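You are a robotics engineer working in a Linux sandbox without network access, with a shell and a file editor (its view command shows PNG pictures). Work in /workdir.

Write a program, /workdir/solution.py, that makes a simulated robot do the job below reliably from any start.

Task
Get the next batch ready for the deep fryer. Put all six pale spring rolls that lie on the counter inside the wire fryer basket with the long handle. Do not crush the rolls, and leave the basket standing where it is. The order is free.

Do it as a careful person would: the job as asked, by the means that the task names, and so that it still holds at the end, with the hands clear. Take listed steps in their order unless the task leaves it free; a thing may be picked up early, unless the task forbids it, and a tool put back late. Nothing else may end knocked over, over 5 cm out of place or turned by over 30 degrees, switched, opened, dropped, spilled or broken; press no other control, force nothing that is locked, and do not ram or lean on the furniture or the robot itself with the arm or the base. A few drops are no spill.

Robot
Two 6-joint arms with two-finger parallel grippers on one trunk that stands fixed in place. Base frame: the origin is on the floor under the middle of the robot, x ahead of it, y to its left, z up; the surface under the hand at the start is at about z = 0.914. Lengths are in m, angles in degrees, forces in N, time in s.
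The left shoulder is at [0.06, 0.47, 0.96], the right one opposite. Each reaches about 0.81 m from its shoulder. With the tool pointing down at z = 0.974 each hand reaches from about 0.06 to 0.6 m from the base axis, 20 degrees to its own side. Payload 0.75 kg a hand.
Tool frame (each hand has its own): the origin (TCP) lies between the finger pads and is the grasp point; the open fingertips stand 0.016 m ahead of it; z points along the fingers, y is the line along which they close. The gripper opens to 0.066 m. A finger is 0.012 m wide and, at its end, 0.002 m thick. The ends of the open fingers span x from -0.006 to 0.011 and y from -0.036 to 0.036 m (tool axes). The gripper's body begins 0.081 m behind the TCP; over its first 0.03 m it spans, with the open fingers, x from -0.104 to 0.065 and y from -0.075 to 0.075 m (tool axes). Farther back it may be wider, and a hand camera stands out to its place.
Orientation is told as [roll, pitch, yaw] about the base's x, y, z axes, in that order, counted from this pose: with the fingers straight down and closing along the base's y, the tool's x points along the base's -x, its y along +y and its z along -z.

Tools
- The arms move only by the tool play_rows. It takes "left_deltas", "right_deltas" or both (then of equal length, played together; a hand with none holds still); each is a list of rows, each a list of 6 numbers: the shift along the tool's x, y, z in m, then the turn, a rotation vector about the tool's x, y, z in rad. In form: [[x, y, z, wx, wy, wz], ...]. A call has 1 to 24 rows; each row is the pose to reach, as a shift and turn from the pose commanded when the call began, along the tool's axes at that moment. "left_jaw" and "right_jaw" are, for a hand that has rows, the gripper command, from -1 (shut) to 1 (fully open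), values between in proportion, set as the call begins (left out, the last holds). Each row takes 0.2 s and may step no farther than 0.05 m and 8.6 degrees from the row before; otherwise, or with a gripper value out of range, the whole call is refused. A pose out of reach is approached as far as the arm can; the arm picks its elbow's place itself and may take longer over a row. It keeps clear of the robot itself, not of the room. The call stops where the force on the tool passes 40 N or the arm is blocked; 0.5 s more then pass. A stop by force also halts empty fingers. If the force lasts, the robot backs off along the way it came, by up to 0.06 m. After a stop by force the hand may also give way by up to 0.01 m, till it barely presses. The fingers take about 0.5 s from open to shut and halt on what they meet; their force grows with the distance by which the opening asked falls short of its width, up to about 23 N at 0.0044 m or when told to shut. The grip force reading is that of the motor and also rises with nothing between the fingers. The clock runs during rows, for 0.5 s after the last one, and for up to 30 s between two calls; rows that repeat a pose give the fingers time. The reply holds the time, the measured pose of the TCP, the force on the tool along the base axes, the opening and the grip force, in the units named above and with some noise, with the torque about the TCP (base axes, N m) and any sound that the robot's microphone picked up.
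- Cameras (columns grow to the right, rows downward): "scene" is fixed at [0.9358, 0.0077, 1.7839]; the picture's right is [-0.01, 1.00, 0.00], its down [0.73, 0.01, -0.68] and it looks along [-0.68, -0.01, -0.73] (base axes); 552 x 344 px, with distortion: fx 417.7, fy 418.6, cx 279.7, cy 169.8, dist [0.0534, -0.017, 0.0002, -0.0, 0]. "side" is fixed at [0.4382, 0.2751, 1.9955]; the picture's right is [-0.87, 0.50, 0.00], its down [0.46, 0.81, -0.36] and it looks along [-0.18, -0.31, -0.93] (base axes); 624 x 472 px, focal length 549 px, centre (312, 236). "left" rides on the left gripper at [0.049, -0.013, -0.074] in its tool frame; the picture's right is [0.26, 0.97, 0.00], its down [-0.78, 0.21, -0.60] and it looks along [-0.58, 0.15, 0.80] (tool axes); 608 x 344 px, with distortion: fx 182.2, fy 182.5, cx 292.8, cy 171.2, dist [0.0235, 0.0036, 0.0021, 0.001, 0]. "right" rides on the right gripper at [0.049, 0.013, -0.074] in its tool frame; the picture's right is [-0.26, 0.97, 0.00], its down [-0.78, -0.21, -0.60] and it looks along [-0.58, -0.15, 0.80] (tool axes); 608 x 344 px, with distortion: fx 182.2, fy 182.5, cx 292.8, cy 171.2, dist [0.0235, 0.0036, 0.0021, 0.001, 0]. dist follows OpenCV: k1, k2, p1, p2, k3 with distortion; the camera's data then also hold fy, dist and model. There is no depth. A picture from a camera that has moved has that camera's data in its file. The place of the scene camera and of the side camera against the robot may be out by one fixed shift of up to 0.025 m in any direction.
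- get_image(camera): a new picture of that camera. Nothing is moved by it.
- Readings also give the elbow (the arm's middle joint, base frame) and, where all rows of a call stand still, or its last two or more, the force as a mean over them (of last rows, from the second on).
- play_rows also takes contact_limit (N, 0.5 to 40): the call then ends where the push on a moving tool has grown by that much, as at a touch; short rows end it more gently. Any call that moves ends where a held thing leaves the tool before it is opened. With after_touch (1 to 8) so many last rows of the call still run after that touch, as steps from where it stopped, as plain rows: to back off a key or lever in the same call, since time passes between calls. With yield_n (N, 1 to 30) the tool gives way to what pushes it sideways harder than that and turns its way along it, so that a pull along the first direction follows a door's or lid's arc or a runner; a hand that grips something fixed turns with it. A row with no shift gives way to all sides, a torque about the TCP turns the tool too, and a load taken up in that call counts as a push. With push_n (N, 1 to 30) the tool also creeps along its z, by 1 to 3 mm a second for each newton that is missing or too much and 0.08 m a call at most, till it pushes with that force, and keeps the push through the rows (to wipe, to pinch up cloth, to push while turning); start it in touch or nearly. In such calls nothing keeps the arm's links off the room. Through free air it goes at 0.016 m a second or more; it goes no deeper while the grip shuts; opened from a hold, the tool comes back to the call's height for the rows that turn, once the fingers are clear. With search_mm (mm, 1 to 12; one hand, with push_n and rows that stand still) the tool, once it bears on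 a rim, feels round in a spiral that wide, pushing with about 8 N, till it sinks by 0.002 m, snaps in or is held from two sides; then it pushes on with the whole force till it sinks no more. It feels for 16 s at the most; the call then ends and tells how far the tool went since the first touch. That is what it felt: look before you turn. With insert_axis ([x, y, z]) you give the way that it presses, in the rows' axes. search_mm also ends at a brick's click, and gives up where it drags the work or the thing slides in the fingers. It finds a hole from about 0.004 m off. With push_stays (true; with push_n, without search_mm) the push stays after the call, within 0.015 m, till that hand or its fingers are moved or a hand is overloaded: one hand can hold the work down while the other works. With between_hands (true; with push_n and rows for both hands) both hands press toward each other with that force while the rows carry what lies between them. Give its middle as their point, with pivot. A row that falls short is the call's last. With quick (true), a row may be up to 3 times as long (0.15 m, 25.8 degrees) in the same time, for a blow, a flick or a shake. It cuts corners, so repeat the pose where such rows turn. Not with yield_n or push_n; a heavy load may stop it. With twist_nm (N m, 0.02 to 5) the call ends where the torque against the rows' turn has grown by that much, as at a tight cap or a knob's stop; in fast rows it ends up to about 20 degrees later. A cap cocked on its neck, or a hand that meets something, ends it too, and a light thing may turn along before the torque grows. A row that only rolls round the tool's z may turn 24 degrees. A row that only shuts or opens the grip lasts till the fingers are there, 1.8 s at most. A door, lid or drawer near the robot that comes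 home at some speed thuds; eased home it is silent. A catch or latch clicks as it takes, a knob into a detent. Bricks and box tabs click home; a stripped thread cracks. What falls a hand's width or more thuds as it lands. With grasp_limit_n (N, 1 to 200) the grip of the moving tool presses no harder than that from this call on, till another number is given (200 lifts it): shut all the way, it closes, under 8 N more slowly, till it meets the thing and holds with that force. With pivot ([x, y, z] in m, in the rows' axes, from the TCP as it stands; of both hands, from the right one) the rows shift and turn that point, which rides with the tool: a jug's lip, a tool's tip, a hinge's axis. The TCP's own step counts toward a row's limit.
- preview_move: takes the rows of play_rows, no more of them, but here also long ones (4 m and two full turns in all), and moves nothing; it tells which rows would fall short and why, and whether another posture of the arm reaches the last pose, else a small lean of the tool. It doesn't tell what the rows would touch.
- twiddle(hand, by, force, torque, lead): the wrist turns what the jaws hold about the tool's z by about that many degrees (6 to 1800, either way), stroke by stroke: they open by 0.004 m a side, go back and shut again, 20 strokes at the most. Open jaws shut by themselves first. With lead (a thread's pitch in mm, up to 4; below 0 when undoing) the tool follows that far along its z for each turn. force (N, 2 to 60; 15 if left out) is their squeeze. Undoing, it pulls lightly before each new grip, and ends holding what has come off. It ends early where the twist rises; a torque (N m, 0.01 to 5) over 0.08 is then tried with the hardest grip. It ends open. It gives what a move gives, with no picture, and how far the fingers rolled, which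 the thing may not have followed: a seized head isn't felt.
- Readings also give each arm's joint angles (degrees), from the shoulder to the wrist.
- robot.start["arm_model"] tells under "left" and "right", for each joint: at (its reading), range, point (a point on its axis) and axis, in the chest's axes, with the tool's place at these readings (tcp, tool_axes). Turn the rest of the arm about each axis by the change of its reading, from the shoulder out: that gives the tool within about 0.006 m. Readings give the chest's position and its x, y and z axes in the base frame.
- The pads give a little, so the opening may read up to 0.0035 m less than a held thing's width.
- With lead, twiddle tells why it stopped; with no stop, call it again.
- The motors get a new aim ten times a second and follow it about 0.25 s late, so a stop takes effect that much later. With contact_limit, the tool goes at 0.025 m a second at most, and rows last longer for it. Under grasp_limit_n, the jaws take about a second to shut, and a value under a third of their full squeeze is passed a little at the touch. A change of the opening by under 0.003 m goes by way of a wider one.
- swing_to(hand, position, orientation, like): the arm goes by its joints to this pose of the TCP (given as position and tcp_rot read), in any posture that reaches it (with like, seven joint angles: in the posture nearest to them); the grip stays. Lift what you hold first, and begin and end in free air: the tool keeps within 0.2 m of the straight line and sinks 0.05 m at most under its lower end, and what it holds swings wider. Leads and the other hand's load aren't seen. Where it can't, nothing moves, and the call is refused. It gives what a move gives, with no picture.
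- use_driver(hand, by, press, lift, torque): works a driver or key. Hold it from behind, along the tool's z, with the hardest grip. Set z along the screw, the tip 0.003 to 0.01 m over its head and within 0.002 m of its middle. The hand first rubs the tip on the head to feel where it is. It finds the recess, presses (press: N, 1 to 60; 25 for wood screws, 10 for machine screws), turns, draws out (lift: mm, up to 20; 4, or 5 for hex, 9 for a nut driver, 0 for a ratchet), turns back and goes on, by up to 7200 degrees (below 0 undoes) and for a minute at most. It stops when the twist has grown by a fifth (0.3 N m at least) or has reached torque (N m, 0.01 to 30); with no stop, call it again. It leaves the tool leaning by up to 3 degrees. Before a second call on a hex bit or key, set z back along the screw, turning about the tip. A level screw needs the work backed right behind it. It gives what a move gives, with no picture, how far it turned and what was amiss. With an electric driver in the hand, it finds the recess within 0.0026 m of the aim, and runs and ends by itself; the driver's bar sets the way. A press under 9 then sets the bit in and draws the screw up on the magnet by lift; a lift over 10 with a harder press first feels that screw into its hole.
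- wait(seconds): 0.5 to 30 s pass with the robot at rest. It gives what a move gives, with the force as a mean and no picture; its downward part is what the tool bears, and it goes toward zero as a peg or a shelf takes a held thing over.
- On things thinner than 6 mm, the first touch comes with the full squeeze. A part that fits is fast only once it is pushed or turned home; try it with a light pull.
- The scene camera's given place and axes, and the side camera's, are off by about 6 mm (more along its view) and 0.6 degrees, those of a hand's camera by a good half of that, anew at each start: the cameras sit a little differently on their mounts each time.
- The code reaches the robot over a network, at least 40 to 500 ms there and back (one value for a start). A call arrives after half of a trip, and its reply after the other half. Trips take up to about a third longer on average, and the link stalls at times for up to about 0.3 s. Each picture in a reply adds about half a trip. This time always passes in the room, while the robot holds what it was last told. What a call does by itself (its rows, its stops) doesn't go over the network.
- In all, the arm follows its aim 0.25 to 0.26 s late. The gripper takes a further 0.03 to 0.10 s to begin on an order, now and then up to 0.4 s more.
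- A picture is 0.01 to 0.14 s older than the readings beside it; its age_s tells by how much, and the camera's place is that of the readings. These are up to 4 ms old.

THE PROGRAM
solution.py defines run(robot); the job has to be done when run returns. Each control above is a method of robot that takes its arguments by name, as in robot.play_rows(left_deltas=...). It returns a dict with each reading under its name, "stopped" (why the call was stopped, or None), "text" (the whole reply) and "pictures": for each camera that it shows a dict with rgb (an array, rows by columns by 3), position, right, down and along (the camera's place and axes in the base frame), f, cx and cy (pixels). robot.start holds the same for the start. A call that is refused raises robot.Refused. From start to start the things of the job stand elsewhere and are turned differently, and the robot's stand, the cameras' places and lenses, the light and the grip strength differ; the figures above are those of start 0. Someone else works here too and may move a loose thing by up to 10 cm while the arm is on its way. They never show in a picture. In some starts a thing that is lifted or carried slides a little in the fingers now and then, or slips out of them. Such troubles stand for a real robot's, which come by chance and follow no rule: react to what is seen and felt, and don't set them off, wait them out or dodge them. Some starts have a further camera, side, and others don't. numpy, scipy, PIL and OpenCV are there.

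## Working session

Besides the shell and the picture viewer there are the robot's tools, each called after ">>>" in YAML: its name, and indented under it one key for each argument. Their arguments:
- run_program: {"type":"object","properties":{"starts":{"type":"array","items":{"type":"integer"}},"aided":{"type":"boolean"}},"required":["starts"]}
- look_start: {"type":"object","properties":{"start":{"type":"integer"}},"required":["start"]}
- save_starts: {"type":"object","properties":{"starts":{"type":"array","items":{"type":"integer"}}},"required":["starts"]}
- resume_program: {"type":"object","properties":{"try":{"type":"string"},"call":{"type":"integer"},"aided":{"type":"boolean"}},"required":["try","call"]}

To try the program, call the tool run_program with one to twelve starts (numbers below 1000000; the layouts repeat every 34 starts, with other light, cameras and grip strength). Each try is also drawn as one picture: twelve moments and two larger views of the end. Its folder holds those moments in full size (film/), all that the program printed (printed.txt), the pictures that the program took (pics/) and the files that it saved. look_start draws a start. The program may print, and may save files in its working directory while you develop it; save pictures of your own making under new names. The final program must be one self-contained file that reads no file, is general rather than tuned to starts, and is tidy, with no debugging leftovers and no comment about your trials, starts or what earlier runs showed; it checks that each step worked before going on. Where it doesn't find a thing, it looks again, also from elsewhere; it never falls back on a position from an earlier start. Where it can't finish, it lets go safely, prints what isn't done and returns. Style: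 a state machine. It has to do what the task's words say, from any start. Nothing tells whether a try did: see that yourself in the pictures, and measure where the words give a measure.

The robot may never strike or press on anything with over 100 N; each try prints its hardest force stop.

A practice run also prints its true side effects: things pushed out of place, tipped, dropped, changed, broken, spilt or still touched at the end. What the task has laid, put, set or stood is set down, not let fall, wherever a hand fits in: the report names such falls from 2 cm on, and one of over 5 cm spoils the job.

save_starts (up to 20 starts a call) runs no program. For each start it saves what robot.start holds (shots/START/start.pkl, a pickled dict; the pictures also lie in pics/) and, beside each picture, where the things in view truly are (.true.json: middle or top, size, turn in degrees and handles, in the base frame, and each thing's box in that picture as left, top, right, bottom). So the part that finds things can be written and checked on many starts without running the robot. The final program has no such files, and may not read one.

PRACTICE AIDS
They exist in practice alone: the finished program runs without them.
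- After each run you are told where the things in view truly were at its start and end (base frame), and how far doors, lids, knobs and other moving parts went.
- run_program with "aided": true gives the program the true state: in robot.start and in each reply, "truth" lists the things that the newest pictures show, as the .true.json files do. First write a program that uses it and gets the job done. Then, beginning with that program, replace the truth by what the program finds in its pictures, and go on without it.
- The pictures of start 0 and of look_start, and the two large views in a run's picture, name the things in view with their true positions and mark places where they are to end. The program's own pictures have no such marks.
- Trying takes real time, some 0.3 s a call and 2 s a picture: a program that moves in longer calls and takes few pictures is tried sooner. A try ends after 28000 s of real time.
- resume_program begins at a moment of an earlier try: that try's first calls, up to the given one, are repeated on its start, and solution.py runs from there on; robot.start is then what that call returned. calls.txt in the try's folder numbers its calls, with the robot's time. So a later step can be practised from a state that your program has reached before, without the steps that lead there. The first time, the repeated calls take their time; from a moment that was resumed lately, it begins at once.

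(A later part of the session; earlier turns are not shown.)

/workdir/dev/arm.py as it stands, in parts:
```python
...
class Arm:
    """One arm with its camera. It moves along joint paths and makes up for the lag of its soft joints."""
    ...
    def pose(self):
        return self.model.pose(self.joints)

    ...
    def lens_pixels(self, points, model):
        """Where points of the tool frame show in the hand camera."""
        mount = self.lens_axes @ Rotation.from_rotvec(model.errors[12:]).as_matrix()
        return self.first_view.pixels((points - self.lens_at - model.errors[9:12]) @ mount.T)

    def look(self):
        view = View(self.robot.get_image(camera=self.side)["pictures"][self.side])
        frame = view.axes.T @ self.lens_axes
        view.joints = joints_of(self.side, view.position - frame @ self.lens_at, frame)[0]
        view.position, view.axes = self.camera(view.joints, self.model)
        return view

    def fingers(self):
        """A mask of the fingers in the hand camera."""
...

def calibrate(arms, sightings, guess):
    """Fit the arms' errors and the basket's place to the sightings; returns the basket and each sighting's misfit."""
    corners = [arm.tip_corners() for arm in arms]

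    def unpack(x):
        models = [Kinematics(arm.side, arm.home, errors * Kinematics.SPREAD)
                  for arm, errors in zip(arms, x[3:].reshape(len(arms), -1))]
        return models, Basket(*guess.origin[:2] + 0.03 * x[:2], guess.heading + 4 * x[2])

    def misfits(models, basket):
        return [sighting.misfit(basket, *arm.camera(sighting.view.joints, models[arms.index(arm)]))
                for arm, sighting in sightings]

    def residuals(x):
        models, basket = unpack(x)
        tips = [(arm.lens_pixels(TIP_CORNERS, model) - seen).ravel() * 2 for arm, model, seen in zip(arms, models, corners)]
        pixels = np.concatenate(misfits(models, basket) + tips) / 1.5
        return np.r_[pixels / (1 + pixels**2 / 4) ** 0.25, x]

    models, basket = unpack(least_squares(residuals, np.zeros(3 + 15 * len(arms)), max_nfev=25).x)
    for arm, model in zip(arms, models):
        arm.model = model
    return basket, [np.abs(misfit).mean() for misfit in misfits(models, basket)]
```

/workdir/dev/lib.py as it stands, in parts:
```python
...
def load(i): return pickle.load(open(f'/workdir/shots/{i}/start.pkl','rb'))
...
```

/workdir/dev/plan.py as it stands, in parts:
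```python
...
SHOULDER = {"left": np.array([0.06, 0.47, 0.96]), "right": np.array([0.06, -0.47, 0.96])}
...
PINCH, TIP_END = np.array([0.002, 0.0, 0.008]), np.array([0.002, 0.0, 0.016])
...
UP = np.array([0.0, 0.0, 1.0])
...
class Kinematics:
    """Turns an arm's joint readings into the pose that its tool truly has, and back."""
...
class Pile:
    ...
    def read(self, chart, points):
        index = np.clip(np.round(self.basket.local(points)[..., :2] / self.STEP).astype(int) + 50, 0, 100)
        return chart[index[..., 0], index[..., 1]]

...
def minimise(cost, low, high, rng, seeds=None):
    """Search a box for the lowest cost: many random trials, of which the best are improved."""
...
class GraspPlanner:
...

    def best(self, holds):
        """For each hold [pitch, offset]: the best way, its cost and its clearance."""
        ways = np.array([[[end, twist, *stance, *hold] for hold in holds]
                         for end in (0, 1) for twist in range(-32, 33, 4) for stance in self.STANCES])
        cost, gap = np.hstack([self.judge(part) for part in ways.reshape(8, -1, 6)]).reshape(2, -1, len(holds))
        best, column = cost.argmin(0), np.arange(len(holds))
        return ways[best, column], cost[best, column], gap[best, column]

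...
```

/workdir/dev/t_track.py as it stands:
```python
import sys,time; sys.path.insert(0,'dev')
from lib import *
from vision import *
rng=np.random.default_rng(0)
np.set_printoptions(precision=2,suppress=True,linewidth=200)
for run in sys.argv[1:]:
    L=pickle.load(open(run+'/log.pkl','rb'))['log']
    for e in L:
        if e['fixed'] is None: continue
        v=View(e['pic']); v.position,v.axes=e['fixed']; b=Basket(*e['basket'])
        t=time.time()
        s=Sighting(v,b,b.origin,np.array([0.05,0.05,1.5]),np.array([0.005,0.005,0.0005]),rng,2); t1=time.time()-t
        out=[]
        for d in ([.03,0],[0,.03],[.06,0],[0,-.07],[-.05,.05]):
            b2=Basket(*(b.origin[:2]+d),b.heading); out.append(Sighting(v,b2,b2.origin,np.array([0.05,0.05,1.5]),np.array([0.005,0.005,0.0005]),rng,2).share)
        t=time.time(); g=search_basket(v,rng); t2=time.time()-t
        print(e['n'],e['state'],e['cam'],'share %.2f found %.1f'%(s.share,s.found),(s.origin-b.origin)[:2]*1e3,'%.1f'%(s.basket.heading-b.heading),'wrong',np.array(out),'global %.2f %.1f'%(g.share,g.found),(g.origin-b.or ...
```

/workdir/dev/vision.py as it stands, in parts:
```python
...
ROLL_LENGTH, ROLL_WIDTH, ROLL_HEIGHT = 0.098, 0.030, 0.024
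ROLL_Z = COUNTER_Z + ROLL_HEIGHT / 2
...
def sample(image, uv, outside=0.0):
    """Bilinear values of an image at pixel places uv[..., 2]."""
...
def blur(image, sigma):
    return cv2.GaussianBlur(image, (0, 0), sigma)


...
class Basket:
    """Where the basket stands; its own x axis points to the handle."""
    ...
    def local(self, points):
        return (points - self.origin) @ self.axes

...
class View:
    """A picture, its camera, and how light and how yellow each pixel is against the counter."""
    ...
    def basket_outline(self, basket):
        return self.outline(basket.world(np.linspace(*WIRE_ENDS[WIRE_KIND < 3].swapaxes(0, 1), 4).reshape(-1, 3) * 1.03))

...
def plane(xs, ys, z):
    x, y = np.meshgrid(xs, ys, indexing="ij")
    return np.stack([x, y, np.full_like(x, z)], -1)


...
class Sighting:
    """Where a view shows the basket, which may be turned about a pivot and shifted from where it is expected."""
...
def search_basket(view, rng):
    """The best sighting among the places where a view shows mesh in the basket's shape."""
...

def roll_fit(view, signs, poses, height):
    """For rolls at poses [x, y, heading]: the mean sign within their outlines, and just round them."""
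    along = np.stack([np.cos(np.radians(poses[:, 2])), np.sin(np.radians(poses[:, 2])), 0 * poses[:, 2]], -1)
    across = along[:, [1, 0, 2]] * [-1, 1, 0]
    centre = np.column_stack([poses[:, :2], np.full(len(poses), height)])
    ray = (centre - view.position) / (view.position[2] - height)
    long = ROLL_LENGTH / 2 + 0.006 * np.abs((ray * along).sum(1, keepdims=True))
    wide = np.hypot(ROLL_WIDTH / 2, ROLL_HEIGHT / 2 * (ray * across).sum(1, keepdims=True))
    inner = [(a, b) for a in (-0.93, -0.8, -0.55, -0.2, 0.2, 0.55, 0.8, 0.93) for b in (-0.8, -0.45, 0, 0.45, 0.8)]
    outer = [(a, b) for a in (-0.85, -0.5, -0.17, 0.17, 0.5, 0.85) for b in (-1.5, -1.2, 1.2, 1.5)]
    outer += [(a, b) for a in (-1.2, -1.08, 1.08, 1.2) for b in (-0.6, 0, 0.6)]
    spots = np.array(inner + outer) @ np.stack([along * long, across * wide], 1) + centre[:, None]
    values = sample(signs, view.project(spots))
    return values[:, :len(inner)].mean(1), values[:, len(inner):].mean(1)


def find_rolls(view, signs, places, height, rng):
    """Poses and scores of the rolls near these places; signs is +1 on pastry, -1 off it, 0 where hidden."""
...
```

```bash
cd /workdir
cat > dev/rep.py <<'E'
# replay helpers: rebuild arms/views from a run's log.pkl
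import sys; sys.path.insert(0,'/workdir/dev')
from lib import *
from arm import *
np.set_printoptions(precision=1,suppress=True,linewidth=200)
class Fake:
    def __init__(s,start): s.start=start
    def get_image(s,camera): return dict(pictures={camera:s.pic})
def entries(run):
    D=pickle.load(open(run+'/log.pkl','rb')); f=Fake(D['start']); arms={s:Arm(f,s) for s in SHOULDER}
    for e in D['log']:
        a=arms.get(e['cam'])
        def view(e=e,a=a):
            if a:
                a.model=Kinematics(a.side,a.home,e['errors']); a.width=e['width']; f.pic=e['pic']; return a.look()
            v=View(e['pic'])
            if e['fixed']: v.position,v.axes=e['fixed'][:2]
            return v
        yield e,a,view
def true_rolls(e): return [t for t in (e['truth'] or []) if t['name']=='spring roll']
E
cat > dev/t_last.py <<'E'
from rep import *
rng=np.random.default_rng(0)
P=plane(np.arange(0.15, 0.85, 0.006), np.arange(-0.65, 0.65, 0.006), ROLL_Z).reshape(-1, 3)
for run in sys.argv[1:]:
    for e,a,view in entries(run):
        if a and e['state'] in('grasp','approach'):
            v=view(); p,R=a.model.pose(v.joints); b=Basket(*e['basket'])
            T=true_rolls(e)
            if not T: continue
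            t=min(T,key=lambda t:np.linalg.norm(np.array(t['centre'])-p-R[:,2]*.05)); c=np.array(t['centre'])
            signs=v.signs(np.maximum(v.basket_outline(b),a.fingers()*0))
            F=find_rolls(v,signs,P[np.linalg.norm(P-c,axis=1)<.04],ROLL_Z,rng)
            io=roll_fit(v,signs,np.array([[*c[:2],t['yaw']]]),ROLL_Z)
            print(e['n'],e['state'],a.side,'h %.0f'%((p[2]-.93)*1e3),'true fit %.2f %.2f'%(io[0][0],io[1][0]),['%.2f al %.0f ac %.0f y %.0f'%(r.score,(c-r.centre)@r.along*1e3,(c-r.centre)@np.cross(UP,r.along)*1e3,(t['yaw']-r.heading+90)%180-90) for r in F])
E
python3 dev/t_last.py runs/010_start0 runs/011_start0
```

```text
37 approach left h 78 true fit 0.48 -0.73 ['0.84 al -4 ac 2 y 0']
40 grasp left h 35 true fit 0.45 -0.57 ['0.75 al -5 ac 3 y 1']
61 approach left h 73 true fit 0.67 -0.79 ['0.76 al 2 ac 0 y 0']
64 grasp left h 32 true fit 0.66 -0.75 ['0.74 al 6 ac 2 y -1']
85 approach left h 81 true fit 0.59 -0.52 ['0.69 al 2 ac 2 y -1']
89 grasp left h 32 true fit 0.63 -0.56 ['0.70 al 3 ac 2 y 0']
111 approach right h 81 true fit 0.58 -0.61 ['0.69 al -3 ac -1 y 1']
114 grasp right h 33 true fit 0.55 -0.55 ['0.71 al -7 ac -0 y 0']
124 approach right h 76 true fit 0.56 -0.65 ['0.69 al -4 ac -0 y 0']
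127 grasp right h 33 true fit 0.58 -0.57 ['0.68 al -8 ac 0 y -2']
137 approach right h 77 true fit 0.63 -0.69 ['0.72 al -5 ac -1 y -1']
140 grasp right h 33 true fit 0.62 -0.66 ['0.72 al -6 ac -0 y -1']
150 approach right h 76 true fit 0.74 -0.77 ['0.82 al -3 ac -2 y 0']
153 grasp right h 33 true fit 0.76 -0.71 ['0.81 al -4 ac -0 y 1']
163 approach right h 83 true fit 0.67 -0.74 ['0.77 al -2 ac -1 y 0']
166 approach right h 79 true fit 0.68 -0.84 ['0.82 al 1 ac -1 y 1']
169 approach right h 73 true fit 0.71 -0.92 ['0.85 al -2 ac -1 y 0']
172 grasp right h 33 true fit 0.71 -0.74 ['0.84 al -3 ac -0 y 0']
182 approach right h 77 true fit 0.58 -0.65 ['0.72 al -6 ac -0 y -1']
185 grasp right h 30 true fit 0.62 -0.60 ['0.77 al -8 ac -0 y 1']
195 approach right h 78 true fit 0.60 -0.71 ['0.70 al -3 ac -0 y -1']
198 grasp right h 32 true fit 0.58 -0.58 ['0.70 al -5 ac 0 y -1']
208 approach right h 78 true fit 0.66 -0.74 ['0.77 al -3 ac -0 y 0']
211 grasp right h 33 true fit 0.70 -0.68 ['0.81 al -4 ac 0 y 1']
234 approach right h 77 true fit 0.76 -0.79 ['0.83 al -4 ac -1 y 1']
237 grasp right h 33 true fit 0.69 -0.68 ['0.79 al -5 ac -0 y 1']
247 approach right h 81 true fit 0.77 -0.92 ['0.83 al -2 ac -1 y 0']
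250 grasp right h 35 true fit 0.68 -0.86 ['0.80 al -4 ac -1 y 1']
260 approach right h 78 true fit 0.69 -0.76 ['0.80 al -3 ac -1 y 0']
263 grasp right h 32 true fit 0.71 -0.65 ['0.79 al -5 ac -1 y 1']
273 approach right h 79 true fit 0.70 -0.98 ['0.86 al -1 ac -1 y 1']
276 grasp right h 28 true fit 0.75 -0.89 ['0.88 al -2 ac -0 y 1']
286 approach right h 79 true fit 0.73 -0.91 ['0.83 al -3 ac -1 y 1']
289 grasp right h 36 true fit 0.72 -0.78 ['0.84 al -5 ac -0 y 1']
311 approach right h 77 true fit 0.58 -0.96 ['0.83 al -1 ac 0 y 3']
314 grasp right h 31 true fit 0.72 -0.99 ['0.86 al -2 ac -0 y 2']
34 approach left h 82 true fit 0.41 -0.60 ['0.79 al -4 ac 2 y -1']
37 grasp left h 36 true fit 0.49 -0.60 ['0.73 al -7 ac 2 y 1']
66 approach left h 78 true fit 0.69 -0.93 ['0.91 al -1 ac 2 y -0']
69 grasp left h 42 true fit 0.70 -0.99 ['0.92 al -1 ac 2 y -0']
97 approach left h 83 true fit 0.64 -0.66 ['0.86 al -1 ac 3 y -1']
100 approach left h 81 true fit 0.65 -0.79 ['0.82 al 1 ac 2 y -1']
104 grasp left h 37 true fit 0.61 -0.78 ['0.81 al 3 ac 1 y 1']
133 approach right h 84 true fit 0.62 -0.89 ['0.85 al -4 ac 0 y 1']
136 approach right h 72 true fit 0.74 -0.86 ['0.82 al 1 ac -1 y 0']
139 approach right h 78 true fit 0.60 -0.90 ['0.84 al -4 ac -0 y 1']
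142 approach right h 80 true fit 0.77 -0.86 ['0.83 al 0 ac -1 y -0']
147 approach right h 79 true fit 0.65 -0.68 ['0.73 al -5 ac 0 y -0']
150 grasp right h 33 true fit 0.58 -0.57 ['0.70 al -6 ac 0 y -1']
180 approach right h 85 true fit 0.64 -0.96 ['0.84 al -2 ac -0 y 1']
183 grasp right h 33 true fit 0.70 -0.89 ['0.85 al -4 ac 0 y 2']
211 approach right h 81 true fit 0.55 -0.83 ['0.74 al -7 ac 2 y 0']
214 grasp right h 34 true fit 0.63 -0.73 ['0.75 al -6 ac 2 y 2']
224 approach right h 81 true fit -0.24 -1.00 []
```

```bash
cd /workdir && cp -r dev dev_v1 && python3 - <<'E'
import re
v=open('dev/vision.py').read()
# fixed camera class
v=v.replace('''def roll_fit(view, signs, poses, height):''','''class FixedCamera:
    """A camera in the room. Its pose is corrected by the basket, whose place it then watches."""

    def __init__(self, robot, name, rng):
        self.robot, self.name, self.rng, self.pose, self.share = robot, name, rng, None, 0.0

    def look(self):
        view = View(self.robot.get_image(camera=self.name)["pictures"][self.name])
        if self.pose:
            view.position, view.axes = self.pose
        return view

    def register(self, sighting, basket):
        """Correct the pose so that the sighting lies on this basket."""
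        back, view = basket.axes @ sighting.axes.T, sighting.view
        self.pose = back @ (view.position - sighting.origin) + basket.origin, view.axes @ back.T
        self.share = sighting.share

    def locate(self, basket):
        """Where the basket stands now, or None if this camera can't tell."""
        def near(guess):
            return Sighting(view, guess, guess.origin, [0.05, 0.05, 1.5], [0.005, 0.005, 0.0005], self.rng, 2)

        view = self.look()
        best = near(basket)
        if best.share < 0.88 * self.share:
            best = max(best, near(search_basket(view, self.rng).basket), key=lambda sighting: sighting.found)
        return best.basket if best.share > 0.7 * self.share else None


def roll_fit(view, signs, poses, height):''')
open('dev/vision.py','w').write(v)
p=open('dev/plan.py').read()
p=p.replace('''    def best(self, holds):''','''    def best(self, holds, ends=(0, 1)):''').replace("for end in (0, 1) for twist","for end in ends for twist")
p=p.replace("ways.reshape(8, -1, 6)","ways.reshape(4 * len(ends), -1, 6)")
open('dev/plan.py','w').write(p)
a=open('dev/arm.py').read()
a=a.replace('''def calibrate(arms, sightings, guess):''','''class Held:
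    """A roll in the fingers, at [x, z, pitch] in the tool frame; the pattern on its wrapper shows if it slides."""

    SKIN = plane(np.arange(-0.048, 0.049, 0.002), np.linspace(-0.009, 0.009, 7), 0.0)
    SKIN[..., 2] = ROLL_HEIGHT / 2 * np.sqrt(1 - (2 * SKIN[..., 1] / ROLL_WIDTH) ** 2)
    PLAY = np.array([0.035, 0.014, 60])

    def __init__(self, arm, middle, along):
        self.arm, self.at = arm, np.array([middle[0], middle[2], np.degrees(np.arctan2(along[2], -along[0]))])
        self.first, self.first_shown = self.pattern(self.picture(), self.at[None])

    def points(self, at, local):
        """Points given along, across and above the roll's middle, in the tool frame."""
        x, z, pitch = at.T.reshape((3, -1) + (1,) * (local.ndim - 1))
        cos, sin = np.cos(np.radians(pitch)), np.sin(np.radians(pitch))
        along, across, above = np.moveaxis(local, -1, 0)
        return np.stack([x - along * cos - above * sin, across + 0 * x, z + along * sin - above * cos], -1)

    def picture(self):
        view = self.arm.look()
        return np.dstack([blur(view.light, 1.5), 2 * blur(view.yellow, 1.5), 1 - self.arm.fingers()])

    def pattern(self, picture, at):
        """How the wrapper's colour changes along the roll, and where that is in sight."""
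        values = sample(picture, self.arm.lens_pixels(self.points(at, self.SKIN), self.arm.model))
        change = np.clip(values[:, 4:] - values[:, :-4], -0.25, 0.25)[..., :2]
        return change, np.minimum(values[:, 4:], values[:, :-4])[..., 2:] > 0.99

    def likeness(self, picture, at):
        change, shown = self.pattern(picture, at)
        a, b = change * (shown & self.first_shown), self.first * (shown & self.first_shown)
        total = (1, 2, 3)
        return (a * b).sum(total) / np.sqrt((a * a).sum(total) * (b * b).sum(total) + 4)

    def follow(self, rng):
        """Look at the roll and note where it is now; returns how far its ends have slid."""
        def slid(x):
            turned = np.radians(x[:, 2:])
            arm_x, arm_z = self.at[:2] - PINCH[::2]
            middle = np.cos(turned) * [arm_x, arm_z] + np.sin(turned) * [arm_z, -arm_x] + PINCH[::2] + x[:, :2]
            return np.column_stack([middle, self.at[2] + x[:, 2]])

        picture, before = self.picture(), self.outline()
        x, cost = minimise(lambda x: 0.25 * np.abs(x / self.PLAY).sum(1) - self.likeness(picture, slid(x)),
                           -self.PLAY, self.PLAY, rng, np.zeros((1, 3)))
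        self.match = -cost
        if cost < -0.3:
            self.at = slid(x[None])[0]
        return np.linalg.norm(self.outline() - before, axis=1).max()

    def outline(self):
        return self.points(self.at, np.linspace([-0.05, 0, -0.012], [0.05, 0, -0.012], 5))[0]


def calibrate(arms, sightings, guess):''')
open('dev/arm.py','w').write(a)
E
cat > dev/t_held.py <<'E'
from rep import *
import time
rng=np.random.default_rng(0)
for run in sys.argv[1:]:
    H=None
    for e,a,view in entries(run):
        if a and e['state'] in('carry','set_down') and e['width']<.035:
            v=view(); p,R=a.model.pose(v.joints); T=true_rolls(e)
            t=min(T,key=lambda t:np.linalg.norm(np.array(t['centre'])-p)); c=(np.array(t['centre'])-p)@R
            if H is None:
                pit=e['hold'][0]; H=Held(a,c,np.array([-np.cos(np.radians(pit)),0,np.sin(np.radians(pit))])); print(e['n'],'ref',H.at*[1e3,1e3,1])
            else:
                t0=time.time(); s=H.follow(rng); print('   ',e['n'],e['state'],H.at*[1e3,1e3,1],'slid %.1f match %.2f'%(s*1e3,H.match),'true',c*1e3,t.get('tilt'),'%.1fs'%(time.time()-t0))
        elif a: H=None
E
python3 dev/t_held.py runs/011_start0
```

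```text
42 ref [18.1  1.8 10.5]
    44 carry [18.4  1.9 10.5] slid 0.3 match 0.67 true [18.4 -1.4  1.7] 33 1.8s
    56 set_down [17.3  1.5 11.8] slid 1.9 match 0.68 true [17.  -2.1  0.2] 19 1.3s
74 ref [  5.8   6.6 -15.8]
    76 carry [  5.2   7.1 -23.4] slid 7.6 match 0.74 true [4.2 1.1 6.7] 10 1.6s
    88 set_down [  5.5   7.4 -12. ] slid 10.6 match 0.62 true [4.8 2.8 5.4] 2 1.4s
109 ref [7.  5.3 3.9]
    111 carry [7.1 5.4 3.5] slid 0.4 match 0.58 true [ 7.1 -0.7  5.7] 34 1.7s
    123 set_down [7.7 4.4 4.1] slid 1.7 match 0.63 true [ 6.9 -1.4  4.1] 25 1.4s
155 ref [27.7  8.9 -1.8]
    158 carry [27.8  9.3 -2.5] slid 1.0 match 0.82 true [25.8 -3.4  6.3] 12 1.5s
    170 set_down [27.7  9.8 -3.5] slid 1.4 match 0.72 true [26.4 -2.9  6.3] 15 1.3s
188 ref [-8.2  9.   2.4]
    190 carry [-8.5  9.4  4.9] slid 2.5 match 0.74 true [-7.2  4.2  5.6] 13 1.4s
    202 set_down [-7.3 10.6 11.2] slid 7.2 match 0.62 true [-8.2  4.   5.5] 2 1.4s
```

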